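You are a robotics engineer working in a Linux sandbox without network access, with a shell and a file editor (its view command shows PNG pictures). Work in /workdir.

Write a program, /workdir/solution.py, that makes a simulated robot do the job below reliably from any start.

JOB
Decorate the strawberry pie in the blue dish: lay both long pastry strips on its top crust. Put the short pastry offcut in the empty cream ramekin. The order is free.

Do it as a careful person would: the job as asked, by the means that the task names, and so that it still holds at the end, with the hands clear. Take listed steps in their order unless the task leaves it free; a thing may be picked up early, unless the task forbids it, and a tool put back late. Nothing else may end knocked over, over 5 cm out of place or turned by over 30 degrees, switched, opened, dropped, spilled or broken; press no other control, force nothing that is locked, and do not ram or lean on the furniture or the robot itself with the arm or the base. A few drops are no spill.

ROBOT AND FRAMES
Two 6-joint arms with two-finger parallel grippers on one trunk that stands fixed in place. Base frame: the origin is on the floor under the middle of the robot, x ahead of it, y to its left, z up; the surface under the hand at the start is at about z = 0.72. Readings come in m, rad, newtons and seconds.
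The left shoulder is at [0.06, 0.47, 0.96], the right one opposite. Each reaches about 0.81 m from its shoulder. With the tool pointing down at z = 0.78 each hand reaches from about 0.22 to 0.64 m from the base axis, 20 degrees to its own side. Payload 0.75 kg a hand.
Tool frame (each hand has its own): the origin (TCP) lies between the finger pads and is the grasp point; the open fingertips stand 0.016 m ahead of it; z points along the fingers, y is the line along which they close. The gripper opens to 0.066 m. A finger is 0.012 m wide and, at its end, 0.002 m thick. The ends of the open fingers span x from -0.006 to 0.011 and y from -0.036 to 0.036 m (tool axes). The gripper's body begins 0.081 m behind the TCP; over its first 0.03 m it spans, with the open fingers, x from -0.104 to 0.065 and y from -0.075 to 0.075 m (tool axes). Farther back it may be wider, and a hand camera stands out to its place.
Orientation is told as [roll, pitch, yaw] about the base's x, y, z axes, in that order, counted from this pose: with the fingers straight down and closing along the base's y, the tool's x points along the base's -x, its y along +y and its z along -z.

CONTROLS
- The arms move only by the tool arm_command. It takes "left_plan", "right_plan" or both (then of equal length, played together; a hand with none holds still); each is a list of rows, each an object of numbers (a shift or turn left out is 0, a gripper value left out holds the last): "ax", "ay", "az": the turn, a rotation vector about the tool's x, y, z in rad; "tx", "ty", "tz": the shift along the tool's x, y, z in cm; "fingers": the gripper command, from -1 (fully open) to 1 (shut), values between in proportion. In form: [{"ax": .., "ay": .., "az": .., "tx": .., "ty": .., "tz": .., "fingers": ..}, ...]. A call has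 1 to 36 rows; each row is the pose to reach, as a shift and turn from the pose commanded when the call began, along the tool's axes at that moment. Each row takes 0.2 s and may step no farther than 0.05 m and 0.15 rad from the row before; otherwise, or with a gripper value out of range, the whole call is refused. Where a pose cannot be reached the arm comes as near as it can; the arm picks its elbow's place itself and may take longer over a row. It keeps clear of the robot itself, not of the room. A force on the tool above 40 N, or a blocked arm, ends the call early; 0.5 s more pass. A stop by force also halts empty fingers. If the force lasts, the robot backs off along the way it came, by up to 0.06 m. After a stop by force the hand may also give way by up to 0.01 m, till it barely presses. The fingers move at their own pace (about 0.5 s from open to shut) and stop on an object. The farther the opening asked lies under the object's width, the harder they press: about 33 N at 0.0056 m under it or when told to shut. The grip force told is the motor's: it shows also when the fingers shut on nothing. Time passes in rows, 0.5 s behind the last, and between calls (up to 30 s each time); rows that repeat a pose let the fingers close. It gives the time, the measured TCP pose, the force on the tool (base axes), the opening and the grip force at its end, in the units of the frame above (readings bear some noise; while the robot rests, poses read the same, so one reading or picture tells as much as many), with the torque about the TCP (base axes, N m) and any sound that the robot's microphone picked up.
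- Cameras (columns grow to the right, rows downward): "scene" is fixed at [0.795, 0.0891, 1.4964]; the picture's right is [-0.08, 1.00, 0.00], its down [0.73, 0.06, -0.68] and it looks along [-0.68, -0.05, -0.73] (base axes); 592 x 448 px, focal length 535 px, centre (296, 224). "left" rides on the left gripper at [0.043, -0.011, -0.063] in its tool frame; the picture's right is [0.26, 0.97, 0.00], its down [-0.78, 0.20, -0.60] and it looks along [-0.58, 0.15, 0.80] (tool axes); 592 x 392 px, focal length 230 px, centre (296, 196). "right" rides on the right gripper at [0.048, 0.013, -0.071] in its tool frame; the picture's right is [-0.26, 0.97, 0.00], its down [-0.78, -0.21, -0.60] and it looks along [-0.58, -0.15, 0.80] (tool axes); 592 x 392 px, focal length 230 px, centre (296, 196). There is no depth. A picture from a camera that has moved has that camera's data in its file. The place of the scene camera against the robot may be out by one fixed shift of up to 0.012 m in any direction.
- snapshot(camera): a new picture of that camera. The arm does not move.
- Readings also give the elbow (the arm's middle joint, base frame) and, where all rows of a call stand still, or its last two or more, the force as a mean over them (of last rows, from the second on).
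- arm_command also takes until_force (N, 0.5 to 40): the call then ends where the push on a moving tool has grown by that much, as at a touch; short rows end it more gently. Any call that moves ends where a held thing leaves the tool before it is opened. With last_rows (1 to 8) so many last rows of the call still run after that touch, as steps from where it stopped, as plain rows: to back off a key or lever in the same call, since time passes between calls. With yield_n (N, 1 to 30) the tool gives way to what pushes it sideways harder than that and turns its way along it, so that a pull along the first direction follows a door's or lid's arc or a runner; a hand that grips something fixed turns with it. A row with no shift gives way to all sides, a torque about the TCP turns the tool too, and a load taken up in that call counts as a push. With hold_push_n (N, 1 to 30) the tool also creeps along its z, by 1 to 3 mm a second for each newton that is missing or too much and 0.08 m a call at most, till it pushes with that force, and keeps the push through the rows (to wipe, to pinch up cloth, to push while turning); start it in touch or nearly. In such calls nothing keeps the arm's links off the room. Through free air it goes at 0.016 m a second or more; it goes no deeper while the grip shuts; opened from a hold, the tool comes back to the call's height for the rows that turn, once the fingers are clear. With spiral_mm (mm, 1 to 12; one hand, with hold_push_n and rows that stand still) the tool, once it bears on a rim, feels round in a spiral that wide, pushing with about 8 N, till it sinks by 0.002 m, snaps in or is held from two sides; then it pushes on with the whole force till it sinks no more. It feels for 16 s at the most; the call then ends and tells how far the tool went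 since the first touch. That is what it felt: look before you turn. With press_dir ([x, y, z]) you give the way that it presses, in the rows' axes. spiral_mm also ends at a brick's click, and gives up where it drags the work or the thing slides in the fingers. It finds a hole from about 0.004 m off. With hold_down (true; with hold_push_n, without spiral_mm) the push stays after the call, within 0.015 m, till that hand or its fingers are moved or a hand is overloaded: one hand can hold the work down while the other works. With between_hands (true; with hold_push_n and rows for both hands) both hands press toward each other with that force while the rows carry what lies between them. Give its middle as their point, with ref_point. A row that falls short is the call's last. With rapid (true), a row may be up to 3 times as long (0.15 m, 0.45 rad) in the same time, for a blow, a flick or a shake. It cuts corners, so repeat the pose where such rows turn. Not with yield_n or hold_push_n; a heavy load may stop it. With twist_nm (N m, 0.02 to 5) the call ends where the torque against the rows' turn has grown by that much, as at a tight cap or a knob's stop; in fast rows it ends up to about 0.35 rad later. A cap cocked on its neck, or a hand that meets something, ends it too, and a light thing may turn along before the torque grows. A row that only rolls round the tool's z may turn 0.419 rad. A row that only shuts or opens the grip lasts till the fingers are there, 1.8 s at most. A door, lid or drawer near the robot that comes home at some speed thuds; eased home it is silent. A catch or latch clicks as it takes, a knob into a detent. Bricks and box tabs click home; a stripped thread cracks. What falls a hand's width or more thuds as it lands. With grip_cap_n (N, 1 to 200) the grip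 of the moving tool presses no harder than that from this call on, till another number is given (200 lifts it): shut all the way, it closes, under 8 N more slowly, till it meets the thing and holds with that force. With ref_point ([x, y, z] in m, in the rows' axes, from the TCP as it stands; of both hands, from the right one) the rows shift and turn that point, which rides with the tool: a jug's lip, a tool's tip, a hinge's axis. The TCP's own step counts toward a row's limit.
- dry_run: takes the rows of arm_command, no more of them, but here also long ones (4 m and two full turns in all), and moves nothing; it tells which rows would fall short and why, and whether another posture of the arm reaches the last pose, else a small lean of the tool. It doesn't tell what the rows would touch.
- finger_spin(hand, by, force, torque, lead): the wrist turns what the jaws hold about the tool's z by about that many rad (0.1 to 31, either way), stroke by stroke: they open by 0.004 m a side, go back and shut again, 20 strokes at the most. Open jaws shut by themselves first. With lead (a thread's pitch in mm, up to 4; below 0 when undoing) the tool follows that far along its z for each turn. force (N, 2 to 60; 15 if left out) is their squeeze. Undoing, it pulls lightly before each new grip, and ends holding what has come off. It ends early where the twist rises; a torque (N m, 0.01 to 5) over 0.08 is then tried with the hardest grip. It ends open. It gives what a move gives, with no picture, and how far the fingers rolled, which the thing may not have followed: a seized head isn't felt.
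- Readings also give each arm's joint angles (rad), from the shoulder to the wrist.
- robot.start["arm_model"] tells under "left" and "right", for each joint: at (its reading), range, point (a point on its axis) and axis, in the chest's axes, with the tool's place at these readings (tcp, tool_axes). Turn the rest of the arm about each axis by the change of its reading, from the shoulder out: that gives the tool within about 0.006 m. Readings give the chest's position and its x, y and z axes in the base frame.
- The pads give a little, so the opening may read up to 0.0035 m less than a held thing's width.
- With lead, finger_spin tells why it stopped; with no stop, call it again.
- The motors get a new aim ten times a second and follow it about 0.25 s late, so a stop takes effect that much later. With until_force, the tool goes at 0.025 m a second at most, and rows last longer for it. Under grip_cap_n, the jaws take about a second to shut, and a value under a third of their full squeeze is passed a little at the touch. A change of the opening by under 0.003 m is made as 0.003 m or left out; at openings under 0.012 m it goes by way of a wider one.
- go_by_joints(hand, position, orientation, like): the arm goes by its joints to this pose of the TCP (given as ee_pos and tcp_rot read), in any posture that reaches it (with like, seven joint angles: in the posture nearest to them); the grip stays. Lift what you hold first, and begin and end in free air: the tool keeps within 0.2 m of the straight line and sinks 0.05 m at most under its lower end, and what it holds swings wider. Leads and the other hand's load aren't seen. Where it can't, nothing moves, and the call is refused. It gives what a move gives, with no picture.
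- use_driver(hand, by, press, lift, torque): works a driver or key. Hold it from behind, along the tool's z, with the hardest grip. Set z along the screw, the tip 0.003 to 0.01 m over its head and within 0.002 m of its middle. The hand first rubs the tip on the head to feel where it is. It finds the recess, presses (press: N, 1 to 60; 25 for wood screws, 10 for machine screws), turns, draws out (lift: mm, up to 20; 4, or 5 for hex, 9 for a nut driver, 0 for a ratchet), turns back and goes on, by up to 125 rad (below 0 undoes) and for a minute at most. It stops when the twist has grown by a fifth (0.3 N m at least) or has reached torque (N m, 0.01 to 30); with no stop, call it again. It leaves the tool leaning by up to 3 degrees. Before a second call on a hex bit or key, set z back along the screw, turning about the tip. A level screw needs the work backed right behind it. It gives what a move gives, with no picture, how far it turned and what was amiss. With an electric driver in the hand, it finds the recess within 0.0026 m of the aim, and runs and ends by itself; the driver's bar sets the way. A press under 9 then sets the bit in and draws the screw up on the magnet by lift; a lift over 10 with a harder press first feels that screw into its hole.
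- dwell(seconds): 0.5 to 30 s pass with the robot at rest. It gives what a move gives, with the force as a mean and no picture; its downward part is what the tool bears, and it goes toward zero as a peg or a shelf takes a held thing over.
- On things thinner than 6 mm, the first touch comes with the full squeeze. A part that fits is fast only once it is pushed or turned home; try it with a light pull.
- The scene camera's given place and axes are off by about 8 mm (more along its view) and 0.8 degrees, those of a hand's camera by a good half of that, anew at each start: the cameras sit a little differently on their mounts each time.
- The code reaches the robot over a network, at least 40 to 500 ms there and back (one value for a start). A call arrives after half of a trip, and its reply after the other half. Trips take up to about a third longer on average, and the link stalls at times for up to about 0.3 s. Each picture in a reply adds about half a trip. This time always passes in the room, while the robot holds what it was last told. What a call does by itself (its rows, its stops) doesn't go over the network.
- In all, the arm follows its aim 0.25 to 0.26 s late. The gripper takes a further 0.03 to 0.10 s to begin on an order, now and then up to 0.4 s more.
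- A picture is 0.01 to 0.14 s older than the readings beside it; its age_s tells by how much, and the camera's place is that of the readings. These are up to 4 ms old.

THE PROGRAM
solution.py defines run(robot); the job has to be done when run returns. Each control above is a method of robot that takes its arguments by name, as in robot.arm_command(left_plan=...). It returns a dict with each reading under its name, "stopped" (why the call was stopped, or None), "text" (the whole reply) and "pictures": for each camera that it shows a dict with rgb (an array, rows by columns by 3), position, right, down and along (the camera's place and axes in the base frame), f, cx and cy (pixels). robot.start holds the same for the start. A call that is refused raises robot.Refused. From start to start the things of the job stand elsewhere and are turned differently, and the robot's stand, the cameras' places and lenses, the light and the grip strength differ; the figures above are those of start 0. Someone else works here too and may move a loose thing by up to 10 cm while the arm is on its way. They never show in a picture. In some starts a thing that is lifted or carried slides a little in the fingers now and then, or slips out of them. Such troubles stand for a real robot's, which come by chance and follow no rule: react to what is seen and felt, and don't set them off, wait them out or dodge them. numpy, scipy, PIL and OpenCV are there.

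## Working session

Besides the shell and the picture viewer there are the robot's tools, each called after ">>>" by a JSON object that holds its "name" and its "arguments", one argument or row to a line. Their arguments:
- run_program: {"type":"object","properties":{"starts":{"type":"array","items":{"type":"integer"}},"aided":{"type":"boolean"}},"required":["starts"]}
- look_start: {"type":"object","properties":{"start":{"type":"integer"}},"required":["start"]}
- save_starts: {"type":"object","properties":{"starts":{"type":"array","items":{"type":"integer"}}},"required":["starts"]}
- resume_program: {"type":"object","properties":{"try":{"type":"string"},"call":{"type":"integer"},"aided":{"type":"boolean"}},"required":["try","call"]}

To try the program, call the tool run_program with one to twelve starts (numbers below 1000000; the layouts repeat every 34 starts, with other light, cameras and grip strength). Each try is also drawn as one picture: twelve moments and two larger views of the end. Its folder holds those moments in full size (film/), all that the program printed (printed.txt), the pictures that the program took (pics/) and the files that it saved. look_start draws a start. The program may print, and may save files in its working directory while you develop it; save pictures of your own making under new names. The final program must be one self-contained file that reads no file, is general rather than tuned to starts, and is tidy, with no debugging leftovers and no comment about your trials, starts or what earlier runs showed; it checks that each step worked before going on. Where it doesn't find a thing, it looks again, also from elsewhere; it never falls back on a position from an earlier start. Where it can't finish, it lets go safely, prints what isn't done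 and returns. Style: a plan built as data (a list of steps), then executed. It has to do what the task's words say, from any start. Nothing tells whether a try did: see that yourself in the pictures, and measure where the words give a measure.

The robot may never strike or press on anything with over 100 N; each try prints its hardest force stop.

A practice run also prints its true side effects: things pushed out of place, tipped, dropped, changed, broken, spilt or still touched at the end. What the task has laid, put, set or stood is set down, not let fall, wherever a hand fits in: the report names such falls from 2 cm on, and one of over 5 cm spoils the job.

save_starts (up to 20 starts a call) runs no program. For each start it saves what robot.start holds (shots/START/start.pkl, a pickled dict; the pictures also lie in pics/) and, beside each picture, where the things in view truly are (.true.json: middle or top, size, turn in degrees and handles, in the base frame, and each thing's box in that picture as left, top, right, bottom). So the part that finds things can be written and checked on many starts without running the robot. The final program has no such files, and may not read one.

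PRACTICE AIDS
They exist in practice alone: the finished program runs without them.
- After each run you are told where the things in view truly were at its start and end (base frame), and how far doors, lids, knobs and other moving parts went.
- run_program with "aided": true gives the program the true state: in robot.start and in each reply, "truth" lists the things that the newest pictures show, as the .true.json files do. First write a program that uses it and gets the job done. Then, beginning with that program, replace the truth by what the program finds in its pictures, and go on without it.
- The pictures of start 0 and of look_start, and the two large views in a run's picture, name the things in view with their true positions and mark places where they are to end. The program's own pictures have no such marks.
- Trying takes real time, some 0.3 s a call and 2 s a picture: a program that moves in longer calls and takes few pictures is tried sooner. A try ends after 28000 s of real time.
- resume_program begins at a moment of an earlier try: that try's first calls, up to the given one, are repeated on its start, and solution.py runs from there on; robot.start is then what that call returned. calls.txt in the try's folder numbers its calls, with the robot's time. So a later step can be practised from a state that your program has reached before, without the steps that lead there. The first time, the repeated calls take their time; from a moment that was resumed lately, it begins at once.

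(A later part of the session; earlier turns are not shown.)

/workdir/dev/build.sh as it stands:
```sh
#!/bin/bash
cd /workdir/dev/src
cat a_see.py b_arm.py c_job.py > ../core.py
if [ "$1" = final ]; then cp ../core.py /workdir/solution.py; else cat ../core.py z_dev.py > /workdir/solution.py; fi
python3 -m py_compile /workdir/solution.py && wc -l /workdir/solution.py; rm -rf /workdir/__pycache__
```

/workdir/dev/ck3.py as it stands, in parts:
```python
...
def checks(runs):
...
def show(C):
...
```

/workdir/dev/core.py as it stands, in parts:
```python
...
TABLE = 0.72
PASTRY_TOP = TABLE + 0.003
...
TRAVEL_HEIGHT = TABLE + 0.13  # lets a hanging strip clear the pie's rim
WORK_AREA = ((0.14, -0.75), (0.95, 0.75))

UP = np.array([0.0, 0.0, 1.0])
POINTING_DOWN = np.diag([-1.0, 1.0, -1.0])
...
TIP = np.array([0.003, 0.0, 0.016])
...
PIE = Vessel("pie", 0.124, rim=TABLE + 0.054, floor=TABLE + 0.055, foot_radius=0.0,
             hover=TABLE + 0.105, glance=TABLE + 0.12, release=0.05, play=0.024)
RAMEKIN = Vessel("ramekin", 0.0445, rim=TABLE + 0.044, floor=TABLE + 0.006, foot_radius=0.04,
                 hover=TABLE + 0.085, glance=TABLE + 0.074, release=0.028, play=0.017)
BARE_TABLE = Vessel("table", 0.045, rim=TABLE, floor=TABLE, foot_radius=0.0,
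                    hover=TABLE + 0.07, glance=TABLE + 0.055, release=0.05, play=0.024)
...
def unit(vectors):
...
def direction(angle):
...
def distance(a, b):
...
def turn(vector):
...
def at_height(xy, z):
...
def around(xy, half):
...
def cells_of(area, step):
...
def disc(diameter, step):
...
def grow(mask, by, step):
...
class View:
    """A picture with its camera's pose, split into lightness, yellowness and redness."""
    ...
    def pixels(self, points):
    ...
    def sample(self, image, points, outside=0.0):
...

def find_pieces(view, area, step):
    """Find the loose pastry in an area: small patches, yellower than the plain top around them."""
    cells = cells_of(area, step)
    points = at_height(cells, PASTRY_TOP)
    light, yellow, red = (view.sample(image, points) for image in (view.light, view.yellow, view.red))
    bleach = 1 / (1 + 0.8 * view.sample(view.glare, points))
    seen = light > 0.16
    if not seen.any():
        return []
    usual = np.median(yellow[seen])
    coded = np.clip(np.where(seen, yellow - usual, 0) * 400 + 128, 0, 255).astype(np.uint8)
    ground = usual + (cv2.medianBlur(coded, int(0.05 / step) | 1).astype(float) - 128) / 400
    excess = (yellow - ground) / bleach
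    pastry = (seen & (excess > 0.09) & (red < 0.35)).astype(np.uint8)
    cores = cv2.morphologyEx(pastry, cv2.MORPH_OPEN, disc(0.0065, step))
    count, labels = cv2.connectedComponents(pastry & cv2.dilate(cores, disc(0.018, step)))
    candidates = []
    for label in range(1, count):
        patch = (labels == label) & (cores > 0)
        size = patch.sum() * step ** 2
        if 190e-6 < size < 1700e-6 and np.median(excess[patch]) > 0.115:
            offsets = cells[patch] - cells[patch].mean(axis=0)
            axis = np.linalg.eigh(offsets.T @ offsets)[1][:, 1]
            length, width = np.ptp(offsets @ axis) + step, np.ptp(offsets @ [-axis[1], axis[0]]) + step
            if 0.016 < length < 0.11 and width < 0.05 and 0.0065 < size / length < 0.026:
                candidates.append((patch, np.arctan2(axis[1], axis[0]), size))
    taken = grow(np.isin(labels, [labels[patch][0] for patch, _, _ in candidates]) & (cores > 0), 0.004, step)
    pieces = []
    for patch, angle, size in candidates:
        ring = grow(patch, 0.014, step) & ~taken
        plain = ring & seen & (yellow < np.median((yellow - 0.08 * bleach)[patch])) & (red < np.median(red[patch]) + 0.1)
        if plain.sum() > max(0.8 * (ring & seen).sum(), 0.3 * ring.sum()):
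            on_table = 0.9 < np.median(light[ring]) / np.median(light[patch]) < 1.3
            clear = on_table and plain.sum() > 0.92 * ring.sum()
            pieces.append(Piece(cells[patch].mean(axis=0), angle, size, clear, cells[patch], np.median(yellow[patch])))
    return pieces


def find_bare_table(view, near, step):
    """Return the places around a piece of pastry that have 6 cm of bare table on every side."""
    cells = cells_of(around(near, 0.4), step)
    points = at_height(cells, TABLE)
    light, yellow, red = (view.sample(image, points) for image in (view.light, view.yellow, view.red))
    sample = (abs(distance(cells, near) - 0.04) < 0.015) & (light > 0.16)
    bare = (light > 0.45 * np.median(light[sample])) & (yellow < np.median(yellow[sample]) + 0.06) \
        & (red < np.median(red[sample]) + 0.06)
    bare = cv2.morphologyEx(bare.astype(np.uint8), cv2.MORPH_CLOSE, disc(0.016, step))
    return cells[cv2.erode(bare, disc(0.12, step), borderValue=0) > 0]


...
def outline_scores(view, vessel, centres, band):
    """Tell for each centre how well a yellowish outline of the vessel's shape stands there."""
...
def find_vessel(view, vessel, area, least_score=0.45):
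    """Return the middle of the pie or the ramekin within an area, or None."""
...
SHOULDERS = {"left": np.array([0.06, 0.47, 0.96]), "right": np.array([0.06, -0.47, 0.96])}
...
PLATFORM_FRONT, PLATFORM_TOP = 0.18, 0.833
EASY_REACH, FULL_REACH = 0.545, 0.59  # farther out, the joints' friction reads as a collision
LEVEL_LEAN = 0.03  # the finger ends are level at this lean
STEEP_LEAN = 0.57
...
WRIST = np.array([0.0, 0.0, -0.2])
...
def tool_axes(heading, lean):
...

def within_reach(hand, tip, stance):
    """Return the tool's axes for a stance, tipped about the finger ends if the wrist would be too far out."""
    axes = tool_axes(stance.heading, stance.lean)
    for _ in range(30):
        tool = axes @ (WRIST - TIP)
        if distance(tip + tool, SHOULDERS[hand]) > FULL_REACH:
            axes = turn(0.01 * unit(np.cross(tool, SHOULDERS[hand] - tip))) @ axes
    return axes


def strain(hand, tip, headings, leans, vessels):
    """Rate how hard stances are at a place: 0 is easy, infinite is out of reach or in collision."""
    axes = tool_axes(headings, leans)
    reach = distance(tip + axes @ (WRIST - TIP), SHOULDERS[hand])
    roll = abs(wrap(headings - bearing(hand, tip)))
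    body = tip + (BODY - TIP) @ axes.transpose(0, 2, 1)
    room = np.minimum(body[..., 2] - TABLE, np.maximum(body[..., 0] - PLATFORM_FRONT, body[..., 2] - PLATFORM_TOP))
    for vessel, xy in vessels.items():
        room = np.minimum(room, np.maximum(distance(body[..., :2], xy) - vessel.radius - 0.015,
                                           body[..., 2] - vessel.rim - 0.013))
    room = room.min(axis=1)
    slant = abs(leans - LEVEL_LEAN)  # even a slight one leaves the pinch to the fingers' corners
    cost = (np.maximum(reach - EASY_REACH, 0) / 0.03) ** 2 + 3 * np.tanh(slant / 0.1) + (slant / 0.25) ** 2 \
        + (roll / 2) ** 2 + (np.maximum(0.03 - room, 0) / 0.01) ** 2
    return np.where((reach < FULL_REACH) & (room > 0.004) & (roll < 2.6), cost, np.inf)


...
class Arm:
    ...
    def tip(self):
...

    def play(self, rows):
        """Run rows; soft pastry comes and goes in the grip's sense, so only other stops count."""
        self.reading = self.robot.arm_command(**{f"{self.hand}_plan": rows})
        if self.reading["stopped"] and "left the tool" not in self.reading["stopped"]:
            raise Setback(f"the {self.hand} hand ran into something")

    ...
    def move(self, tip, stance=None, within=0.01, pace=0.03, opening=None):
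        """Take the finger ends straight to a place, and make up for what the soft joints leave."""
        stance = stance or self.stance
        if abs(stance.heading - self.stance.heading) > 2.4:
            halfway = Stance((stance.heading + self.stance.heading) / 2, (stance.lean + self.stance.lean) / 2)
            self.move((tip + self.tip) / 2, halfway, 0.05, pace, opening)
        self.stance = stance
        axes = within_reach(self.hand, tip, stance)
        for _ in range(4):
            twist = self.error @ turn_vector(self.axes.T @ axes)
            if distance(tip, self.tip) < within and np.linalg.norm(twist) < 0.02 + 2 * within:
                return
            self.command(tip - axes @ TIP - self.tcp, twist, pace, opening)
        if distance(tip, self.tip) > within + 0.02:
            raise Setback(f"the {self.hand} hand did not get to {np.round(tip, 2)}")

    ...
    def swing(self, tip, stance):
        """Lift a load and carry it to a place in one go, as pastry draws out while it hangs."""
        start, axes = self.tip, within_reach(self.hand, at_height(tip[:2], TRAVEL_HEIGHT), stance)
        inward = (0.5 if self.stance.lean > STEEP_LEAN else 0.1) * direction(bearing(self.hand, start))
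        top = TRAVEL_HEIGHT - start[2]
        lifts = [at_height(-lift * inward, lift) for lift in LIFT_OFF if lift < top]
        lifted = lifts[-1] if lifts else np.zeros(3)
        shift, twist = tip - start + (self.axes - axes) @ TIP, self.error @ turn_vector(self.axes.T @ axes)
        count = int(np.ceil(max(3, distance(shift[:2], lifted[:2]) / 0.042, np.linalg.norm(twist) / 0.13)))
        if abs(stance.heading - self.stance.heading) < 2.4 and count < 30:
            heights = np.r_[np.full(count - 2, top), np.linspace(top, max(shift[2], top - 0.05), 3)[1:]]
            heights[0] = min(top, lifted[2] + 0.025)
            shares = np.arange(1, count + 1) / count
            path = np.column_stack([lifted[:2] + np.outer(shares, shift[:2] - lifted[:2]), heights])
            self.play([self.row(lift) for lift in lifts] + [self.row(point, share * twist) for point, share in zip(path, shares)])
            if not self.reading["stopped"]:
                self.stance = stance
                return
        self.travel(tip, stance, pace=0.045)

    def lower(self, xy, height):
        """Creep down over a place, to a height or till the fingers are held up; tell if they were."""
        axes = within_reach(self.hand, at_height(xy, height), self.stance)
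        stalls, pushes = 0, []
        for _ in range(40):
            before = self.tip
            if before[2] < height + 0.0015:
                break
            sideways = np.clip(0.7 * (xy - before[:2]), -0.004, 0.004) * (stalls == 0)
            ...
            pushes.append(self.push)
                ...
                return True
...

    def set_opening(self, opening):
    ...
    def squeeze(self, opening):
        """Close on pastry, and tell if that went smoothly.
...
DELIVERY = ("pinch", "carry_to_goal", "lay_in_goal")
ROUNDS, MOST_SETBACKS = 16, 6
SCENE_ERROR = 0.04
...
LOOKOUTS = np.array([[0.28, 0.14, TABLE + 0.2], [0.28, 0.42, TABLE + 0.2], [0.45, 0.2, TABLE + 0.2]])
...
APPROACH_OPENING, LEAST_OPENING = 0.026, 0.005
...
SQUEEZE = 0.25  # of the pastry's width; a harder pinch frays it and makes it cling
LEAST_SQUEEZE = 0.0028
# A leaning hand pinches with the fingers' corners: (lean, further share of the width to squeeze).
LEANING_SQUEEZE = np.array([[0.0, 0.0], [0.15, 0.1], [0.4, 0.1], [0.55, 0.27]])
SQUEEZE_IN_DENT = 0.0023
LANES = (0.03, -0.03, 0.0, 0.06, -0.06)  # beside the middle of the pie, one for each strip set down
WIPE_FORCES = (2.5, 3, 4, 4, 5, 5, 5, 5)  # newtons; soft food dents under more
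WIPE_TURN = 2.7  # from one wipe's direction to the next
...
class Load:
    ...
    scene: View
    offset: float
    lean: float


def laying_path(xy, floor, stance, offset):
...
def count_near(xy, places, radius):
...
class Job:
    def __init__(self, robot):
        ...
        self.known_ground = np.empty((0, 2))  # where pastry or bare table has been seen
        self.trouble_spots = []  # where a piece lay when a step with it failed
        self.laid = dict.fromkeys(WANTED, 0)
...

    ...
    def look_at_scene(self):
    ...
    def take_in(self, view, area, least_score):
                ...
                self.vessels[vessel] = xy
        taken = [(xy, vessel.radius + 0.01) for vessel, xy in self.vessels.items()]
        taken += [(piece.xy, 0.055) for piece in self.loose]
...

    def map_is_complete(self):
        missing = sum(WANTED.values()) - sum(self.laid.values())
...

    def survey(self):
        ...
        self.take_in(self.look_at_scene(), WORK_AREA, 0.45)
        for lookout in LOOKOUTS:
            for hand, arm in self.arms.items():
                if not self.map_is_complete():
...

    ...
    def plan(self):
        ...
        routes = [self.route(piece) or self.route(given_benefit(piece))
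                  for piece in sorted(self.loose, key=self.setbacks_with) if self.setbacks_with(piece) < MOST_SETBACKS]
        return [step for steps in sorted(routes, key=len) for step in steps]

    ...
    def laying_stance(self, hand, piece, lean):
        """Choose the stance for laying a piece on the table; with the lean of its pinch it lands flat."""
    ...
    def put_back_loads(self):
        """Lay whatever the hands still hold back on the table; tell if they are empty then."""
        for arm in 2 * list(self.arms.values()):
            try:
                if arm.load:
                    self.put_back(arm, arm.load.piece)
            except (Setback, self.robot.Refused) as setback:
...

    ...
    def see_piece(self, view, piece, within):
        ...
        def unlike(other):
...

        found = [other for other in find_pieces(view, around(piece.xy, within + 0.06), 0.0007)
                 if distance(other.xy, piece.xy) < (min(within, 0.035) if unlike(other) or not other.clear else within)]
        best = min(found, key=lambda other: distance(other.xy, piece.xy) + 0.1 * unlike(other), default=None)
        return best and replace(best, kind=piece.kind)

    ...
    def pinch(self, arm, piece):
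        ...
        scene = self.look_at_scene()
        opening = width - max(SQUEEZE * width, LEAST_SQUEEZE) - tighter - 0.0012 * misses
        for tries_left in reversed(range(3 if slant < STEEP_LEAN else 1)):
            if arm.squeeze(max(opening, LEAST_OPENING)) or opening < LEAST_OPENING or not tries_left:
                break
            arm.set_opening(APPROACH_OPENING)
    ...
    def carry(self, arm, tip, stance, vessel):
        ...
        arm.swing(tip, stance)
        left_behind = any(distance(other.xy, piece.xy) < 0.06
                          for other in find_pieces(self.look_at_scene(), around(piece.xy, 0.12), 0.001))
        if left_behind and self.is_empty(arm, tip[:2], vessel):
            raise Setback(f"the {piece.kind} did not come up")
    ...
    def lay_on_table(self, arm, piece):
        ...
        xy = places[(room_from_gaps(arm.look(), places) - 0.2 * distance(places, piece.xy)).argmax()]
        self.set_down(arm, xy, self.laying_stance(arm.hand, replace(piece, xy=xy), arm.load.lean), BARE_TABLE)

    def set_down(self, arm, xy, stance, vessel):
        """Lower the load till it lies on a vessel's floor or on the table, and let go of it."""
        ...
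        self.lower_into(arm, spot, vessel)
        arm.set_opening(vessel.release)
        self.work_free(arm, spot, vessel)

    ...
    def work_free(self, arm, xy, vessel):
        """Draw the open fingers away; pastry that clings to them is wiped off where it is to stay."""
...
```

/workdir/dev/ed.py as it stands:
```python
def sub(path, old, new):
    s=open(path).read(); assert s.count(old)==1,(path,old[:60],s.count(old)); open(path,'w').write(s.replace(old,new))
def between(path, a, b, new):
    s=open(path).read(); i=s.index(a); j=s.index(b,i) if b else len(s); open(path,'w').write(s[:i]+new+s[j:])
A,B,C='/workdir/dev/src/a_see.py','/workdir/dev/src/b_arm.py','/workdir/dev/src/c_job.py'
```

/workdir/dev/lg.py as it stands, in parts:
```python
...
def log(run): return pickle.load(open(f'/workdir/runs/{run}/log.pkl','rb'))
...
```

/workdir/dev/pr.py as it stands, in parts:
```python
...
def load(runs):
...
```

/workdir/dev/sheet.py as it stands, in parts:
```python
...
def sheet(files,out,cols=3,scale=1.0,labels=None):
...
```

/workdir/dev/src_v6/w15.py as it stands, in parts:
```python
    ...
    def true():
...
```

```bash
cd /workdir; cp -r dev/src dev/src_v7; python3 - <<'E'
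import sys; sys.path.insert(0,'dev')
from ed import *
# lenient detection
sub(A,'''WORK_AREA = ((0.14, -0.75), (0.95, 0.75))
''','''WORK_AREA = ((0.14, -0.75), (0.95, 0.75))
FLAT, CRUMPLED = 0.0065, 0.0035  # the least width of pastry that lies flat, and that is crumpled or on edge
''')
sub(A,'def find_pieces(view, area, step):','def find_pieces(view, area, step, least_width=FLAT):')
sub(A,'disc(0.0065, step))','disc(least_width, step))')
sub(A,'if 190e-6 < size < 1700e-6 and','if 4.5 * least_width ** 2 < size < 1700e-6 and')
sub(A,'if 0.016 < length < 0.11 and width < 0.05 and 0.0065 < size / length < 0.026:','if 2.5 * least_width < length < 0.11 and width < 0.05 and least_width < size / length < 0.026:')
sub(A,'ring = grow(patch, 0.014, step) & ~taken','ring = grow(patch, 0.0075 + least_width, step) & ~taken')
sub(A,'''    bare = (light > 0.45''','''    if not sample.any():
        return np.empty((0, 2))
    bare = (light > 0.45''')
E
dev/build.sh >/dev/null; python3 - <<'E'
import sys,glob,json; sys.path.insert(0,'/workdir/dev')
from lg import *
from core import *
for run,idx in (('066_start51',(160,196,199)),('066_start74',(199,204,206,219,228,246))):
    L=log(run)
    for i in idx:
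        n,k,r=L[i]; p=list(r['pictures'].values())[0]; v=View(p)
        T=[t for t in r.get('truth',[]) if 'offcut' in t['name']][0]
        area=WORK_AREA if k['camera']=='scene' or i==246 else around(T['centre'][:2],0.2)
        for w in (FLAT,CRUMPLED):
            print(run[-2:],i,k['camera'],w,T['centre'][:2],[(np.round(q.xy,3).tolist(),round(q.area*1e6),bool(q.clear)) for q in find_pieces(v,area,0.001 if k['camera']=='scene' else 0.0007,w)])
E
```

```text
51 160 scene 0.0065 [0.63, 0.083] [([0.632, 0.085], 210, True)]
51 160 scene 0.0035 [0.63, 0.083] [([0.633, 0.08], 288, True)]
51 196 scene 0.0065 [0.63, 0.083] []
51 196 scene 0.0035 [0.63, 0.083] [([0.633, 0.079], 286, True)]
51 199 left 0.0065 [0.63, 0.083] [([0.619, 0.088], 476, False)]
51 199 left 0.0035 [0.63, 0.083] [([0.619, 0.088], 482, False)]
74 199 right 0.0065 [0.447, 0.006] [([0.456, 0.017], 473, True)]
74 199 right 0.0035 [0.447, 0.006] [([0.352, 0.042], 199, False), ([0.458, 0.019], 539, True), ([0.512, -0.006], 192, False)]
74 204 right 0.0065 [0.447, 0.006] [([0.463, 0.018], 626, True)]
74 204 right 0.0035 [0.447, 0.006] [([0.463, 0.018], 633, True), ([0.556, 0.184], 239, False)]
74 206 right 0.0065 [0.447, 0.006] [([0.458, 0.017], 598, True)]
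74 206 right 0.0035 [0.447, 0.006] [([0.459, 0.017], 600, True), ([0.536, 0.167], 129, False)]
74 219 scene 0.0065 [0.451, -0.02] [([0.442, -0.033], 199, False)]
74 219 scene 0.0035 [0.451, -0.02] [([0.36, 0.403], 73, False), ([0.442, -0.033], 200, False)]
74 228 scene 0.0065 [0.451, -0.02] []
74 228 scene 0.0035 [0.451, -0.02] [([0.442, -0.033], 177, False)]
74 246 left 0.0065 [0.451, -0.02] [([0.481, -0.074], 1142, False), ([0.581, 0.45], 1227, False)]
74 246 left 0.0035 [0.451, -0.02] [([0.481, -0.074], 1189, False), ([0.46, -0.013], 202, False)]
```

```bash
cd /workdir; python3 - <<'E'
import sys,glob,json,pickle; sys.path.insert(0,'/workdir/dev')
from core import *
from multiprocessing import Pool
def one(d):
    S=pickle.load(open(d+'/start.pkl','rb')); v=View(S['pictures']['scene'])
    T=json.load(open(glob.glob(d+'/pics/*scene.true.json')[0])); T=T if isinstance(T,list) else T.get('things',T)
    P=[t['centre'][:2] for t in T if 'pastry' in t['name']]
    V={ves:find_vessel(v,ves,WORK_AREA) for ves in (PIE,RAMEKIN)}
    strict=[p for p in find_pieces(v,WORK_AREA,0.001) if p.clear]
    if not strict: return d,None
    ground=np.vstack([find_bare_table(v,strict[0].xy,0.004),*[p.xy for p in strict]])
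    out=[]
    for p in find_pieces(v,WORK_AREA,0.001,CRUMPLED):
        if P and distance(P,p.xy).min()<0.035: continue
        if any(xy is not None and distance(xy,p.xy)<ves.radius+0.01 for ves,xy in V.items()): continue
        g=distance(ground,p.xy).min()
        if g<0.09 or p.clear: out.append((np.round(p.xy,2).tolist(),round(p.area*1e6),bool(p.clear),round(g,3),round(distance(P,p.xy).min(),2)))
    return d,out
import os
D=sorted(glob.glob('shots/*'),key=lambda s:int(s.split('/')[1]))
R=[one(d) for d in D[::2]]
print(len(R),[r for r in R if r[1]])
E
```

```text
55 [('shots/12', [([0.24, 0.16], 406, False, np.float64(0.02), np.float64(0.17))]), ('shots/18', [([0.68, -0.06], 202, False, np.float64(0.034), np.float64(0.14))]), ('shots/28', [([0.3, 0.03], 276, False, np.float64(0.019), np.float64(0.05)), ([0.41, -0.19], 372, False, np.float64(0.012), np.float64(0.12))]), ('shots/40', [([0.64, 0.42], 103, False, np.float64(0.08), np.float64(0.22))]), ('shots/47', [([0.73, 0.05], 371, False, np.float64(0.025), np.float64(0.06)), ([0.76, 0.0], 288, False, np.float64(0.024), np.float64(0.11))]), ('shots/103', [([0.24, -0.12], 555, True, np.float64(0.001), np.float64(0.15))]), ('shots/113', [([0.28, 0.08], 574, False, np.float64(0.002), np.float64(0.09)), ([0.27, 0.13], 480, False, np.float64(0.017), np.float64(0.12)), ([0.28, -0.23], 412, False, np.float64(0.068), np.float64(0.19)), ([0.29, -0.08], 470, False, np.float64(0.053), np.float64(0.09)), ([0.41, 0.08], 387, False, np.float64(0.019), np.float64(0.06)), ([0.42, -0.13], 359, False, np.float64(0.025), np.float64(0.07))]), ('shots/119', [([0.44, 0.13], 301, False, np.float64(0.025), np.float64(0.14)), ([0.53, 0.07], 480, False, np.float64(0.002), np.float64(0.08))]), ('shots/135', [([0.22, -0.39], 333, False, np.float64(0.081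), np.float64(0.36))]), ('shots/157', [([0.23, 0.15], 237, False, np.float64(0.018), np.float64(0.17))])]
```

```bash
cd /workdir; python3 - <<'E'
import sys,glob,json,pickle; sys.path.insert(0,'/workdir/dev')
from lg import *
from core import *
def feats(v,p,step):
    pts=at_height(p.cells,PASTRY_TOP); l=np.median(v.sample(v.light,pts)); 
    c=cells_of(around(p.xy,0.03),0.001).reshape(-1,2); g=np.median(v.sample(v.light,at_height(c,PASTRY_TOP))); gy=np.median(v.sample(v.yellow,at_height(c,PASTRY_TOP)))
    o=p.cells-p.xy; return np.round(p.xy,2).tolist(),round(p.area*1e6),'l%.2f'%(l/g),'y%.2f'%(p.yellow-gy),'len%.0f'%(1000*np.ptp(o@direction(p.angle)))
for s in (12,18,28,47,103,113,119):
    d=f'shots/{s}'; S=pickle.load(open(d+'/start.pkl','rb')); v=View(S['pictures']['scene'])
    T=json.load(open(glob.glob(d+'/pics/*scene.true.json')[0])); T=T if isinstance(T,list) else T.get('things',T)
    P=[t['centre'][:2] for t in T if 'pastry' in t['name']]
    print(s,[feats(v,p,0.001) for p in find_pieces(v,WORK_AREA,0.001,CRUMPLED) if 0.035<distance(P,p.xy).min()<0.2][:4])
for run,idx in (('066_start51',(160,196,199)),('066_start74',(199,204,219,228))):
    L=log(run)
    for i in idx:
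        n,k,r=L[i]; p=list(r['pictures'].values())[0]; v=View(p)
        T=[t for t in r.get('truth',[]) if 'offcut' in t['name']][0]
        print(run[-2:],i,k['camera'],[feats(v,q,0.001) for q in find_pieces(v,around(T['centre'][:2],0.12),0.001,CRUMPLED)])
E
```

```text
12 [([0.24, 0.16], 406, 'l0.60', 'y0.13', 'len88')]
18 [([0.68, -0.06], 202, 'l0.60', 'y0.13', 'len46')]
28 [([0.3, 0.03], 276, 'l0.64', 'y0.16', 'len53'), ([0.41, -0.19], 372, 'l0.46', 'y0.12', 'len103')]
47 [([0.73, 0.05], 371, 'l0.44', 'y0.12', 'len89'), ([0.76, 0.0], 288, 'l0.47', 'y0.12', 'len67')]
103 [([0.24, -0.12], 555, 'l0.92', 'y0.12', 'len104')]
113 [([0.28, 0.08], 574, 'l0.67', 'y0.14', 'len106'), ([0.27, 0.13], 480, 'l0.66', 'y0.12', 'len100'), ([0.28, -0.23], 412, 'l0.68', 'y0.13', 'len99'), ([0.29, -0.08], 470, 'l0.73', 'y0.14', 'len99')]
119 [([0.44, 0.13], 301, 'l0.44', 'y0.12', 'len78'), ([0.53, 0.07], 480, 'l0.33', 'y0.12', 'len109')]
51 160 scene [([0.63, 0.08], 288, 'l0.85', 'y0.13', 'len44')]
51 196 scene [([0.63, 0.08], 284, 'l0.86', 'y0.13', 'len44')]
51 199 left [([0.62, 0.09], 488, 'l0.68', 'y0.13', 'len48')]
74 199 right [([0.34, 0.01], 336, 'l1.15', 'y0.14', 'len40'), ([0.35, 0.04], 259, 'l0.45', 'y0.11', 'len44'), ([0.46, 0.02], 578, 'l0.89', 'y0.21', 'len59'), ([0.51, -0.01], 191, 'l0.36', 'y0.12', 'len48')]
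74 204 right [([0.45, 0.09], 468, 'l0.33', 'y0.13', 'len98'), ([0.46, 0.02], 629, 'l0.91', 'y0.21', 'len46')]
74 219 scene [([0.44, -0.03], 201, 'l0.76', 'y0.14', 'len20')]
74 228 scene [([0.44, -0.03], 175, 'l0.64', 'y0.13', 'len20')]
```

```bash
cd /workdir; python3 - <<'E'
import sys; sys.path.insert(0,'dev')
from ed import *
sub(A,'if 2.5 * least_width < length < 0.11 and width','if 2.5 * least_width < length < 0.045 + 10 * least_width and width')
sub(A,'''        if plain.sum() > max(0.8 * (ring & seen).sum(), 0.3 * ring.sum()):
            on_table = 0.9 < np.median(light[ring]) / np.median(light[patch]) < 1.3
            clear = on_table and plain.sum() > 0.92 * ring.sum()
''','''        darkness = np.median(light[ring]) / np.median(light[patch])  # the gaps between the slats are darker
        if plain.sum() > max(0.8 * (ring & seen).sum(), 0.3 * ring.sum()) and darkness < 1.8:
            clear = 0.9 < darkness < 1.3 and plain.sum() > 0.92 * ring.sum()
''')
# reach by the joints' own readings
between(B,'def within_reach(','def strain(','')
sub(B,'''EASY_REACH, FULL_REACH = 0.545, 0.59  # farther out, the joints' friction reads as a collision
''','''# From the shoulder to the wrist. In a stretched arm the joints' friction reads as a collision, so the
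# full reach is kept for slow moves near the table.
EASY_REACH, SAFE_REACH, FULL_REACH = 0.545, 0.572, 0.59
''')
sub(B,'''    def play(self, rows):''','''    def axes_for(self, tip, stance):
        """Return the tool's axes for a stance, tipped about the finger ends if the wrist would be too far out."""
        axes, shoulder = tool_axes(stance.heading, stance.lean), SHOULDERS[self.hand]
        reach = np.interp(tip[2] - TABLE, (0.02, 0.05), (FULL_REACH, SAFE_REACH))
        for _ in range(30):
            tool = axes @ (self.error.T @ WRIST - TIP)
            if distance(tip + tool, shoulder) > reach:
                axes = turn(0.01 * unit(np.cross(tool, shoulder - tip))) @ axes
        return axes

    def play(self, rows):''')
sub(B,'axes = within_reach(self.hand, tip, stance)','axes = self.axes_for(tip, stance)')
sub(B,'within_reach(self.hand, at_height(tip[:2], TRAVEL_HEIGHT), stance)','self.axes_for(at_height(tip[:2], TRAVEL_HEIGHT), stance)')
sub(B,'within_reach(self.hand, at_height(xy, height), self.stance)','self.axes_for(at_height(xy, height), self.stance)')
# crumpled pieces
sub(C,"self.trouble_spots = []  # where a piece lay when a step with it failed","self.handled_spots = []  # where a piece was laid aside, or lay when a step with it failed")
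s=open(C).read().replace('trouble_spots','handled_spots').replace('setbacks_with','times_handled').replace('MOST_SETBACKS','MOST_HANDLING').replace('ROUNDS, MOST_HANDLING = 16, 6','ROUNDS, MOST_HANDLING = 18, 7'); open(C,'w').write(s)
between(C,'        taken = [(xy, vessel.radius + 0.01)','    def map_is_complete','''        self.loose += self.new_pieces(view, area, FLAT)

    def new_pieces(self, view, area, least_width):
        taken = [(xy, vessel.radius + 0.01) for vessel, xy in self.vessels.items()]
        taken += [(piece.xy, 0.055) for piece in self.loose]
        return [piece for piece in find_pieces(view, area, 0.001, least_width)
                if (piece.clear or view is self.scene and count_near(piece.xy, self.known_ground, 0.05))
                and all(distance(piece.xy, xy) > radius for xy, radius in taken)]

''')
sub(C,'''        for lookout in LOOKOUTS:
''','''        for spot in reversed(self.handled_spots):
            if not self.map_is_complete():
                crumpled = self.new_pieces(self.scene, around(spot, 0.1), CRUMPLED)
                self.loose += sorted(crumpled, key=lambda piece: distance(piece.xy, spot))[:1]
        for lookout in LOOKOUTS:
''')
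sub(C,'''        found = [other for other in find_pieces(view, around(piece.xy, within + 0.06), 0.0007)
                 if distance(other.xy, piece.xy) < (min(within, 0.035) if unlike(other) or not other.clear else within)]
''','''        area = around(piece.xy, within + 0.06)
        found = [other for other in find_pieces(view, area, 0.0007)
                 if distance(other.xy, piece.xy) < (min(within, 0.035) if unlike(other) or not other.clear else within)]
        if not found and self.times_handled(piece):
            found = [other for other in find_pieces(view, area, 0.0007, CRUMPLED)
                     if distance(other.xy, piece.xy) < min(within, 0.045)]
''')
sub(C,'''        left_behind = any(distance(other.xy, piece.xy) < 0.06
                          for other in find_pieces(self.look_at_scene(), around(piece.xy, 0.12), 0.001))
''','''        left = find_pieces(self.look_at_scene(), around(piece.xy, 0.12), 0.001)
        if piece.kind == "offcut":
            left += find_pieces(self.scene, around(piece.xy, 0.12), 0.001, CRUMPLED)
        left_behind = count_near(piece.xy, [other.xy for other in left], 0.06)
''')
sub(C,'''        opening = width - max(SQUEEZE * width, LEAST_SQUEEZE) - tighter - 0.0012 * misses
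        for tries_left in reversed(range(3 if slant < STEEP_LEAN else 1)):
            if arm.squeeze(max(opening, LEAST_OPENING)) or opening < LEAST_OPENING or not tries_left:
''','''        opening = width - max(SQUEEZE * width, LEAST_SQUEEZE) - tighter - SQUEEZE_PER_MISS[piece.kind] * misses
        least = min(LEAST_OPENING, 0.4 * width)
        for tries_left in reversed(range(3 if slant < STEEP_LEAN else 1)):
            if arm.squeeze(max(opening, least)) or opening < least or not tries_left:
''')
sub(C,'[0.55, 0.27]])','[0.55, 0.37]])')
sub(C,'SQUEEZE_IN_DENT = 0.0023\n','SQUEEZE_IN_DENT = 0.0023\nSQUEEZE_PER_MISS = {"offcut": 0.002, "strip": 0.0012}\n')
sub(C,'''        self.set_down(arm, xy, self.laying_stance(arm.hand, replace(piece, xy=xy), arm.load.lean), BARE_TABLE)
''','''        self.handled_spots.append(xy)
        self.set_down(arm, xy, self.laying_stance(arm.hand, replace(piece, xy=xy), arm.load.lean), BARE_TABLE)
''')
# a piece that has been let go is worked free where it is
sub(C,'''    offset: float
    lean: float
''','''    offset: float
    lean: float
    released_at: tuple = None  # the place and the vessel, while it may still cling
''')
sub(C,'''        arm.set_opening(vessel.release)
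''','''        arm.load = replace(arm.load, released_at=(spot, vessel))
        arm.set_opening(vessel.release)
''')
sub(C,'''                if arm.load:
                    self.put_back''','''                if arm.load and arm.load.released_at:
                    self.work_free(arm, *arm.load.released_at)
                elif arm.load:
                    self.put_back''')
sub(C,'"""Lay whatever the hands still hold back on the table; tell if they are empty then."""','"""Free the hands of what clings to them, or lay what they hold back; tell if they are empty then."""')
E
grep -n "within_reach" dev/*.py dev/src/probe.py | grep -v core.py; dev/build.sh > /dev/null; python3 dev/plans.py 4 6 13 0 8 2>&1 | cut -c1-200; dev/bench.sh probe
```

```text
Traceback (most recent call last):
  File "/workdir/dev/plans.py", line 25, in <module>
    for step in job.plan():
                ~~~~~~~~^^
  File "/workdir/dev/core.py", line 814, in plan
    for piece in sorted(self.loose, key=self.times_handled) if self.times_handled(piece) < MOST_HANDLING]
                 ~~~~~~^^^^^^^^^^^^^^^^^^^^^^^^^^^^^^^^^^^^
  File "/workdir/dev/core.py", line 818, in times_handled
    return count_near(piece.xy, self.handled_spots, 0.06)
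                                ^^^^^^^^^^^^^^^^^^
AttributeError: 'Job' object has no attribute 'handled_spots'
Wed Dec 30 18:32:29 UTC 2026
```

```bash
cd /workdir; sed -i 's/trouble_spots/handled_spots/g' dev/plans.py; python3 dev/plans.py 4 6 13 0 8 2>&1 | cut -c1-200
```

```text
4 sL18 sL22 oL42 oR18 ; 6 sL18 sL22 oL42 oR20 ; 13 sL16 sL22 oL42 oR16 ; 0 oR2 sL2 sL2 ; 8 oR2 sR2 sR2 ; 
```

>>> {"name": "run_program", "arguments": {
  "starts": [106,108,115,119,120,140,142,149,153,154],
  "aided": true
}}

```text
start 106: the program ran to its end; ended at 420 s after 286 calls; force stops 0; side effects: none; picture: runs/067_start106/film.png
truly, at the start (base frame, m): pastry offcut middle [0.671, 0.077, 0.722]; ramekin middle [0.615, -0.098, 0.743], turned 6.0 degrees; pastry strip middle [0.581, 0.125, 0.722]; strawberry pie middle [0.378, 0.36, 0.753]; pastry strip middle [0.646, 0.201, 0.722]; pie dish middle [0.38, 0.358, 0.751], turned 45.0 degrees; baking sheet middle [0.396, 0.368, 0.729], turned 45.0 degrees
truly, at the end (base frame, m): pastry offcut middle [0.62, -0.095, 0.732]; ramekin middle [0.608, -0.102, 0.743], turned 6.0 degrees; pastry strip middle [0.366, 0.331, 0.78]; strawberry pie middle [0.378, 0.36, 0.753]; pastry strip middle [0.392, 0.37, 0.779]; pie dish middle [0.38, 0.358, 0.751], turned 45.0 degrees; baking sheet middle [0.396, 0.368, 0.729], turned 45.0 degrees
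s63L l22 16.6 >10.8! >9.6 >p H41 f59^8:0 ok
s56L l16 13.1 >8.5! >5.0! >p H36 f58^12:2 ok
o65L l42 13.9 >5.3! >t gone gone:0 Setback: the offcut is not where it was.
o58L l22 10.7 >6.9! >5.9 >t H46 f48:0 o44R l20 10.2 >4.1 >r H50 f50:0 ok
calls 287 real 794

start 108: the program ran to its end; ended at 361 s after 302 calls; force stops 0; side effects: none; picture: runs/067_start108/film.png
truly, at the start (base frame, m): pastry offcut middle [0.671, 0.077, 0.722]; ramekin middle [0.684, -0.159, 0.743], turned 76.0 degrees; pastry strip middle [0.581, 0.125, 0.722]; strawberry pie middle [0.378, 0.36, 0.753]; pastry strip middle [0.646, 0.201, 0.722]; pie dish middle [0.38, 0.358, 0.751], turned 45.0 degrees; baking sheet middle [0.396, 0.368, 0.729], turned 45.0 degrees
truly, at the end (base frame, m): pastry offcut middle [0.707, -0.254, 0.722]; ramekin middle [0.75, -0.21, 0.743], turned 72.0 degrees; pastry strip middle [0.365, 0.335, 0.783]; strawberry pie middle [0.378, 0.36, 0.753]; pastry strip middle [0.401, 0.384, 0.78]; pie dish middle [0.38, 0.358, 0.751], turned 45.0 degrees; baking sheet middle [0.396, 0.368, 0.729], turned 45.0 degrees
s63L l24 16.9 >11.0 >p H37 f49^11:0 ok
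s56L l16 13.5 >8.8 >p H30 f46^16:2 ok
o65L l42 14.3 >5.4! >t H41 f43:0 o45R l22 8.7 >3.5! gone:0 Setback: the offcut did not come up.
o54R l36 15.7 >6.0 gone:43 Setback: the offcut did not come up.
o53R l26 11.7 >5.1 Setback: the right hand does not reach [ 0.76 -0.19  0.73].
gone:0 Setback: the offcut is not where it was.
Not done: 1 of 1 offcut(s) not seen to lie at the ramekin.
calls 303 real 575

start 115: the program ran to its end; ended at 163 s after 140 calls; force stops 0; side effects: none; picture: runs/067_start115/film.png
truly, at the start (base frame, m): pastry offcut middle [0.671, 0.077, 0.722]; ramekin middle [0.647, -0.142, 0.743], turned -91.0 degrees; pastry strip middle [0.581, 0.125, 0.722]; strawberry pie middle [0.378, 0.36, 0.753]; pastry strip middle [0.646, 0.201, 0.722]; pie dish middle [0.38, 0.358, 0.751], turned 45.0 degrees; baking sheet middle [0.396, 0.368, 0.729], turned 45.0 degrees
truly, at the end (base frame, m): pastry offcut middle [0.671, 0.077, 0.722]; ramekin middle [0.647, -0.142, 0.743], turned -91.0 degrees; pastry strip middle [0.42, 0.399, 0.782]; strawberry pie middle [0.378, 0.36, 0.753]; pastry strip middle [0.367, 0.329, 0.779]; pie dish middle [0.38, 0.358, 0.751], turned 45.0 degrees; baking sheet middle [0.396, 0.368, 0.729], turned 45.0 degrees
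s66L l24 17.5 >11.4! >10.4 gone:0 Setback: the strip did not come up.
s59L l16 13.7 >8.9 >p H32 f44^15:2 ok
s64L l22 15.2 >8.7! >5.8 >p H69 f66^9:0 ok
Not done: 1 of 1 offcut(s) not seen to lie at the ramekin.
calls 141 real 358

start 119: the program ran to its end; ended at 319 s after 279 calls; force stops 0; side effects: none; picture: runs/067_start119/film.png
truly, at the start (base frame, m): pastry offcut middle [0.671, 0.077, 0.722]; ramekin middle [0.57, -0.103, 0.743], turned -26.0 degrees; pastry strip middle [0.581, 0.125, 0.722]; strawberry pie middle [0.378, 0.36, 0.753]; pastry strip middle [0.646, 0.201, 0.722]; pie dish middle [0.38, 0.358, 0.751], turned 45.0 degrees; baking sheet middle [0.396, 0.368, 0.729], turned 45.0 degrees
truly, at the end (base frame, m): pastry offcut middle [0.559, -0.102, 0.732]; ramekin middle [0.565, -0.105, 0.743], turned -28.0 degrees; pastry strip middle [0.362, 0.336, 0.782]; strawberry pie middle [0.378, 0.36, 0.753]; pastry strip middle [0.422, 0.407, 0.778]; pie dish middle [0.38, 0.358, 0.751], turned 45.0 degrees; baking sheet middle [0.396, 0.368, 0.729], turned 45.0 degrees
s66L l24 17.4 >11.3 >p H42 f51^12:0 ok
s59L l16 13.6 >8.8 >p H31 f47^15:0 ok
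o69L l42 14.4 >5.5! >t gone f41:0 Setback: the offcut is not where it was.
o56L l16 8.9 >5.2! >4.2! >3.6 >t f59 f59:0 Setback: the offcut is not where it was.
o49R l32 12.2 >4.9! >r H54 f60:0 ok
calls 280 real 614

start 120: the program ran to its end; ended at 710 s after 475 calls; force stops 0; side effects: none; picture: runs/067_start120/film.png
truly, at the start (base frame, m): pastry offcut middle [0.671, 0.077, 0.722]; ramekin middle [0.624, -0.102, 0.743], turned -125.0 degrees; pastry strip middle [0.581, 0.125, 0.722]; strawberry pie middle [0.378, 0.36, 0.753]; pastry strip middle [0.646, 0.201, 0.722]; pie dish middle [0.38, 0.358, 0.751], turned 45.0 degrees; baking sheet middle [0.396, 0.368, 0.729], turned 45.0 degrees
truly, at the end (base frame, m): pastry offcut middle [0.593, -0.106, 0.73]; ramekin middle [0.605, -0.114, 0.743], turned -125.0 degrees; pastry strip middle [0.363, 0.321, 0.781]; strawberry pie middle [0.378, 0.36, 0.753]; pastry strip middle [0.41, 0.382, 0.779]; pie dish middle [0.38, 0.358, 0.751], turned 45.0 degrees; baking sheet middle [0.396, 0.368, 0.729], turned 45.0 degrees
s64L l24 16.7 >10.9! >9.9 >p H37 f49^8:0 ok
s57L l18 13.0 >8.4! >5.6! >5.0 >p H39 f56^14:86 w f57^14:0 ok
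o66L l42 14.1 >5.4 >t H42 Setback: the left hand did not get to [ 0.48 -0.01  0.78].
f41:128 w f48:97 w f48:150 w f49:114 w f49:114 w f49:0 o44R l16 13.5 >5.0! >r gone gone:0 ok
o47R 11.0 >8.2! >4.4! >r f64 f59:0 ok
calls 476 real 1115

start 140: the program ran to its end; ended at 427 s after 287 calls; force stops 0; side effects: none; picture: runs/067_start140/film.png
truly, at the start (base frame, m): pastry offcut middle [0.671, 0.077, 0.722]; ramekin middle [0.615, -0.097, 0.743], turned 6.0 degrees; pastry strip middle [0.581, 0.126, 0.722]; strawberry pie middle [0.378, 0.36, 0.753]; pastry strip middle [0.646, 0.201, 0.722]; pie dish middle [0.38, 0.358, 0.751], turned 45.0 degrees; baking sheet middle [0.396, 0.368, 0.729], turned 45.0 degrees
truly, at the end (base frame, m): pastry offcut middle [0.625, -0.109, 0.73]; ramekin middle [0.605, -0.103, 0.743], turned 8.0 degrees; pastry strip middle [0.369, 0.328, 0.78]; strawberry pie middle [0.378, 0.36, 0.753]; pastry strip middle [0.439, 0.406, 0.779]; pie dish middle [0.38, 0.358, 0.751], turned 45.0 degrees; baking sheet middle [0.396, 0.368, 0.729], turned 45.0 degrees
s65L l24 17.1 >11.1 >p H39 f54^12:0 ok
s58L l16 13.4 >8.7 >p H29 f45^15:35 w f46^15:21 w f48^14:16 ok
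o67L l42 14.6 >5.6! gone:0 Setback: the offcut did not come up.
o66L l36 11.9 >4.8! >t f44 f43:0 o44R l20 13.1 >5.0 >r H46 f47:0 ok
calls 288 real 794

start 142: the program ran to its end; ended at 326 s after 240 calls; force stops 0; side effects: none; picture: runs/067_start142/film.png
truly, at the start (base frame, m): pastry offcut middle [0.671, 0.077, 0.722]; ramekin middle [0.684, -0.159, 0.743], turned 76.0 degrees; pastry strip middle [0.581, 0.125, 0.722]; strawberry pie middle [0.378, 0.36, 0.753]; pastry strip middle [0.646, 0.201, 0.722]; pie dish middle [0.38, 0.358, 0.751], turned 45.0 degrees; baking sheet middle [0.396, 0.368, 0.729], turned 45.0 degrees
truly, at the end (base frame, m): pastry offcut middle [0.677, -0.163, 0.732]; ramekin middle [0.671, -0.165, 0.743], turned 77.0 degrees; pastry strip middle [0.364, 0.335, 0.781]; strawberry pie middle [0.378, 0.36, 0.753]; pastry strip middle [0.414, 0.354, 0.78]; pie dish middle [0.38, 0.358, 0.751], turned 45.0 degrees; baking sheet middle [0.396, 0.368, 0.729], turned 45.0 degrees
s64L l24 16.7 >10.9! >8.8 >p H29 gone:0 ok
s57L l16 13.1 >8.5 >p H28 f54^12:0 ok
o66L l42 13.6 >5.2! >t H26 f34:0 o52R l20 14.9 >7.7! >6.7 gone:0 Setback: the offcut did not come up.
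o49R l20 10.2 >4.1 >r H49 f49:5 ok
calls 241 real 634

start 149: the program ran to its end; ended at 235 s after 209 calls; force stops 0; side effects: none; picture: runs/067_start149/film.png
truly, at the start (base frame, m): pastry offcut middle [0.671, 0.077, 0.722]; ramekin middle [0.647, -0.142, 0.743], turned -91.0 degrees; pastry strip middle [0.581, 0.125, 0.722]; strawberry pie middle [0.378, 0.36, 0.753]; pastry strip middle [0.646, 0.201, 0.722]; pie dish middle [0.38, 0.358, 0.751], turned 45.0 degrees; baking sheet middle [0.396, 0.368, 0.729], turned 45.0 degrees
truly, at the end (base frame, m): pastry offcut middle [0.671, 0.077, 0.722]; ramekin middle [0.647, -0.142, 0.743], turned -91.0 degrees; pastry strip middle [0.362, 0.341, 0.783]; strawberry pie middle [0.378, 0.36, 0.753]; pastry strip middle [0.364, 0.356, 0.778]; pie dish middle [0.38, 0.358, 0.751], turned 45.0 degrees; baking sheet middle [0.396, 0.368, 0.729], turned 45.0 degrees
s67L l24 16.6 >10.8! >9.8 >p H37 f116^15:29 w f119^11:23 w f123^10:25 w f124^8:31 w f127^8:20 ok
s59L l16 13.0 >8.4 >p H31 f50^15:0 ok
Not done: 1 of 1 offcut(s) not seen to lie at the ramekin.
calls 210 real 647

start 153: the program ran to its end; ended at 1161 s after 842 calls; force stops 0; side effects: none; picture: runs/067_start153/film.png
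truly, at the start (base frame, m): pastry offcut middle [0.671, 0.077, 0.722]; ramekin middle [0.57, -0.103, 0.743], turned -26.0 degrees; pastry strip middle [0.581, 0.126, 0.722]; strawberry pie middle [0.378, 0.36, 0.753]; pastry strip middle [0.646, 0.201, 0.722]; pie dish middle [0.38, 0.358, 0.751], turned 45.0 degrees; baking sheet middle [0.396, 0.368, 0.729], turned 45.0 degrees
truly, at the end (base frame, m): pastry offcut middle [0.671, 0.077, 0.722]; ramekin middle [0.57, -0.103, 0.743], turned -26.0 degrees; pastry strip middle [0.327, 0.284, 0.778]; strawberry pie middle [0.378, 0.363, 0.753]; pastry strip middle [0.397, 0.379, 0.779]; pie dish middle [0.38, 0.36, 0.751], turned 44.0 degrees; baking sheet middle [0.396, 0.368, 0.729], turned 45.0 degrees
s65L l24 17.1 >11.1! >9.4 >p H36 f43^15:0 ok
s58L l16 13.4 >8.7! >5.4! >5.0! >p H48 f48^15:70 w f49^17:68 w f49^14:58 w f48^14:61 w f49^14:61 w f49^14:61 w f49^14:62 w f49^14:64 w f50^14:62 Setback: the strip clings to the fingers.
f50^14:61 w f49^14:63 w f50^14:64 w f50^14:61 w f50^14:61 w f50^15:63 w f50^15:62 w f50^15:60 w f51^15:67 Setback: the strip clings to the fingers.
f51^15:68 w f52^15:68 w f50^15:66 w f51^15:72 w f51^15:62 w f49^15:64 w f52^15:62 w f50^15:67 w f51^15:58 Setback: the strip clings to the fingers.
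Not done: 1 of 1 offcut(s) not seen to lie at the ramekin.
Not done: 1 of 2 strip(s) not seen to lie at the pie.
calls 843 real 2749

start 154: the program ran to its end; ended at 323 s after 254 calls; force stops 0; side effects: none; picture: runs/067_start154/film.png
truly, at the start (base frame, m): pastry offcut middle [0.671, 0.077, 0.722]; ramekin middle [0.624, -0.102, 0.743], turned -125.0 degrees; pastry strip middle [0.581, 0.125, 0.722]; strawberry pie middle [0.378, 0.36, 0.753]; pastry strip middle [0.646, 0.201, 0.722]; pie dish middle [0.38, 0.358, 0.751], turned 45.0 degrees; baking sheet middle [0.396, 0.368, 0.729], turned 45.0 degrees
truly, at the end (base frame, m): pastry offcut middle [0.623, -0.104, 0.731]; ramekin middle [0.615, -0.109, 0.743], turned -124.0 degrees; pastry strip middle [0.366, 0.326, 0.782]; strawberry pie middle [0.378, 0.36, 0.753]; pastry strip middle [0.445, 0.411, 0.78]; pie dish middle [0.38, 0.358, 0.751], turned 45.0 degrees; baking sheet middle [0.396, 0.368, 0.729], turned 45.0 degrees
s65L l22 16.4 >10.7! >9.3! >8.3! >p H40 H97:177 w f40^13:0 ok
s58L l16 13.1 >8.5 >p H30 f49^13:0 ok
o68L l44 13.8 >5.2 >t H42 f38:0 o45R l28 13.0 >5.1! >5.0! >r H40 f39:1 ok
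calls 255 real 767
```

```bash
cd /workdir; cat dev/ck3.py; python3 - <<'E'
import sys; sys.path.insert(0,'dev')
from lg import *
from core import *
for run in ('067_start115','067_start149'):
    L=log(run)
    for i,(n,k,r) in enumerate(L):
        if n=='snapshot' and 'survey' in k['tag'] and k['camera']=='scene':
            v=View(r['pictures']['scene'])
            print(run[-3:],i,[(np.round(q.xy,3).tolist(),round(q.area*1e6),bool(q.clear),round(np.degrees(q.angle))) for q in find_pieces(v,WORK_AREA,0.001)],[find_vessel(v,x,WORK_AREA) for x in (PIE,RAMEKIN)])
        elif n=='snapshot' and 'survey' in k['tag']: print(i,k['camera'],end=' ')
E
```

```text
import sys,glob,os; sys.path.insert(0,'/workdir/dev')
from lg import *
def checks(runs):
    out=[]
    for pat in runs:
        for d in sorted(glob.glob(f'/workdir/runs/{pat}')):
            if os.path.exists(d+'/checks.pkl'):
                for j,c in enumerate(pickle.load(open(d+'/checks.pkl','rb'))):
                    if isinstance(c,dict) and 'rgbs' in c: c['name']=os.path.basename(d).replace('start','')+f'.{j}'; out.append(c)
    return out
def show(C):
    ims,labs=[],[]
    for c in C:
        for i,rgb in enumerate((c['rgbs']*2)[:2]):
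            im=rgb[...,::-1].copy()
            if i:
                for z in np.split(c['zone'],2): cv2.polylines(im,[cv2.convexHull(z.astype(np.int32))],True,(0,255,0),1)
            ims.append(im[20:220,176:416]); labs.append(f"{c['name'][1:]} {c['state']} {c['score']:.0f}" if i==0 else '')
    sheet(ims,'/workdir/dev/view/a.png',6,1,labs)
if __name__=='__main__':
    show([c for c in checks(sys.argv[1:]) if c['score']>4 or c['state'][:1]=='H' or int('0'+c['state'][1:4].split('^')[0].strip('one'))>90])
115 2 [([0.587, 0.139], 1106, True, 143), ([0.656, 0.211], 1057, True, 131), ([0.679, 0.092], 416, True, 152)] [array([0.3858, 0.3624]), array([0.1834, 0.4168])]
115 40 [([0.587, 0.139], 1096, True, 143), ([0.643, 0.208], 956, True, 125), ([0.679, 0.092], 399, True, 152)] [array([0.3857, 0.3623]), array([0.1832, 0.4178])]
115 140 [([0.679, 0.092], 403, True, 151)] [array([0.3857, 0.3623]), array([0.184 , 0.4167])]
149 1 [([0.595, 0.117], 1119, True, 143), ([0.665, 0.19], 1088, True, 131), ([0.688, 0.068], 445, True, 153)] [array([0.3912, 0.3474]), array([0.1872, 0.4005])]
149 209 [([0.688, 0.067], 436, True, 153)] [array([0.3911, 0.3476]), array([0.1871, 0.4   ])]
```

```bash
cd /workdir; python3 - <<'E'
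import sys; sys.path.insert(0,'dev')
from lg import *
from core import *
import ck3
ims=[]
for run in ('067_start115','067_start149','066_start47'):
    v=View(log(run)[0][2]['pictures']['scene']); im=v.rgb[...,::-1].copy()
    for xy in ([0.184,0.41],[0.65,-0.135]):
        c=cells_of(around(xy,0.03),0.002).reshape(-1,2); s=outline_scores(v,RAMEKIN,c,0.0052); b=c[s.argmax()]
        pts=v.pixels(at_height(b+0.0445*direction(np.linspace(0,6.3,30)),RAMEKIN.rim)).astype(np.int32); cv2.polylines(im,[pts],True,(0,255,0),1); print(run,b,s.max())
    ims.append(im)
sheet(ims,'dev/view/b.png',3,1,['115','149','47'])
C=ck3.checks(['067_start153','067_start140','067_start149','067_start120'])
sel=[c for c in C if c['score']>14]
names=[c['name'] for c in sel]; print(names)
ck3.show([c for c in sel if c['name'] in ('067_153.1','067_153.6','067_140.1','067_140.2','067_149.0','067_149.3','067_120.1','067_120.3','067_120.6')])
E
```

```text
067_start115 [0.184 0.416] 0.589730951309204
067_start115 [ 0.658 -0.125] 0.5660620133082072
067_start149 [0.188 0.4  ] 0.6082053394317626
067_start149 [ 0.668 -0.155] 0.5406479835510254
066_start47 [0.154 0.438] 0.30157246796981146
066_start47 [ 0.654 -0.149] 0.5811476707458496
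['067_153.1', '067_153.2', '067_153.3', '067_153.4', '067_153.5', '067_153.6', '067_153.7', '067_153.8', '067_153.9', '067_153.10', '067_153.11', '067_153.12', '067_153.13', '067_153.14', '067_153.15', '067_153.16', '067_153.17', '067_153.18', '067_153.19', '067_153.20', '067_153.21', '067_153.22', '067_153.23', '067_153.24', '067_153.25', '067_153.26', '067_153.27', '067_140.1', '067_140.2', '067_140.3', '067_149.0', '067_149.1', '067_149.2', '067_149.3', '067_149.4', '067_120.1', '067_120.3', '067_120.4', '067_120.5', '067_120.6', '067_120.7']
```

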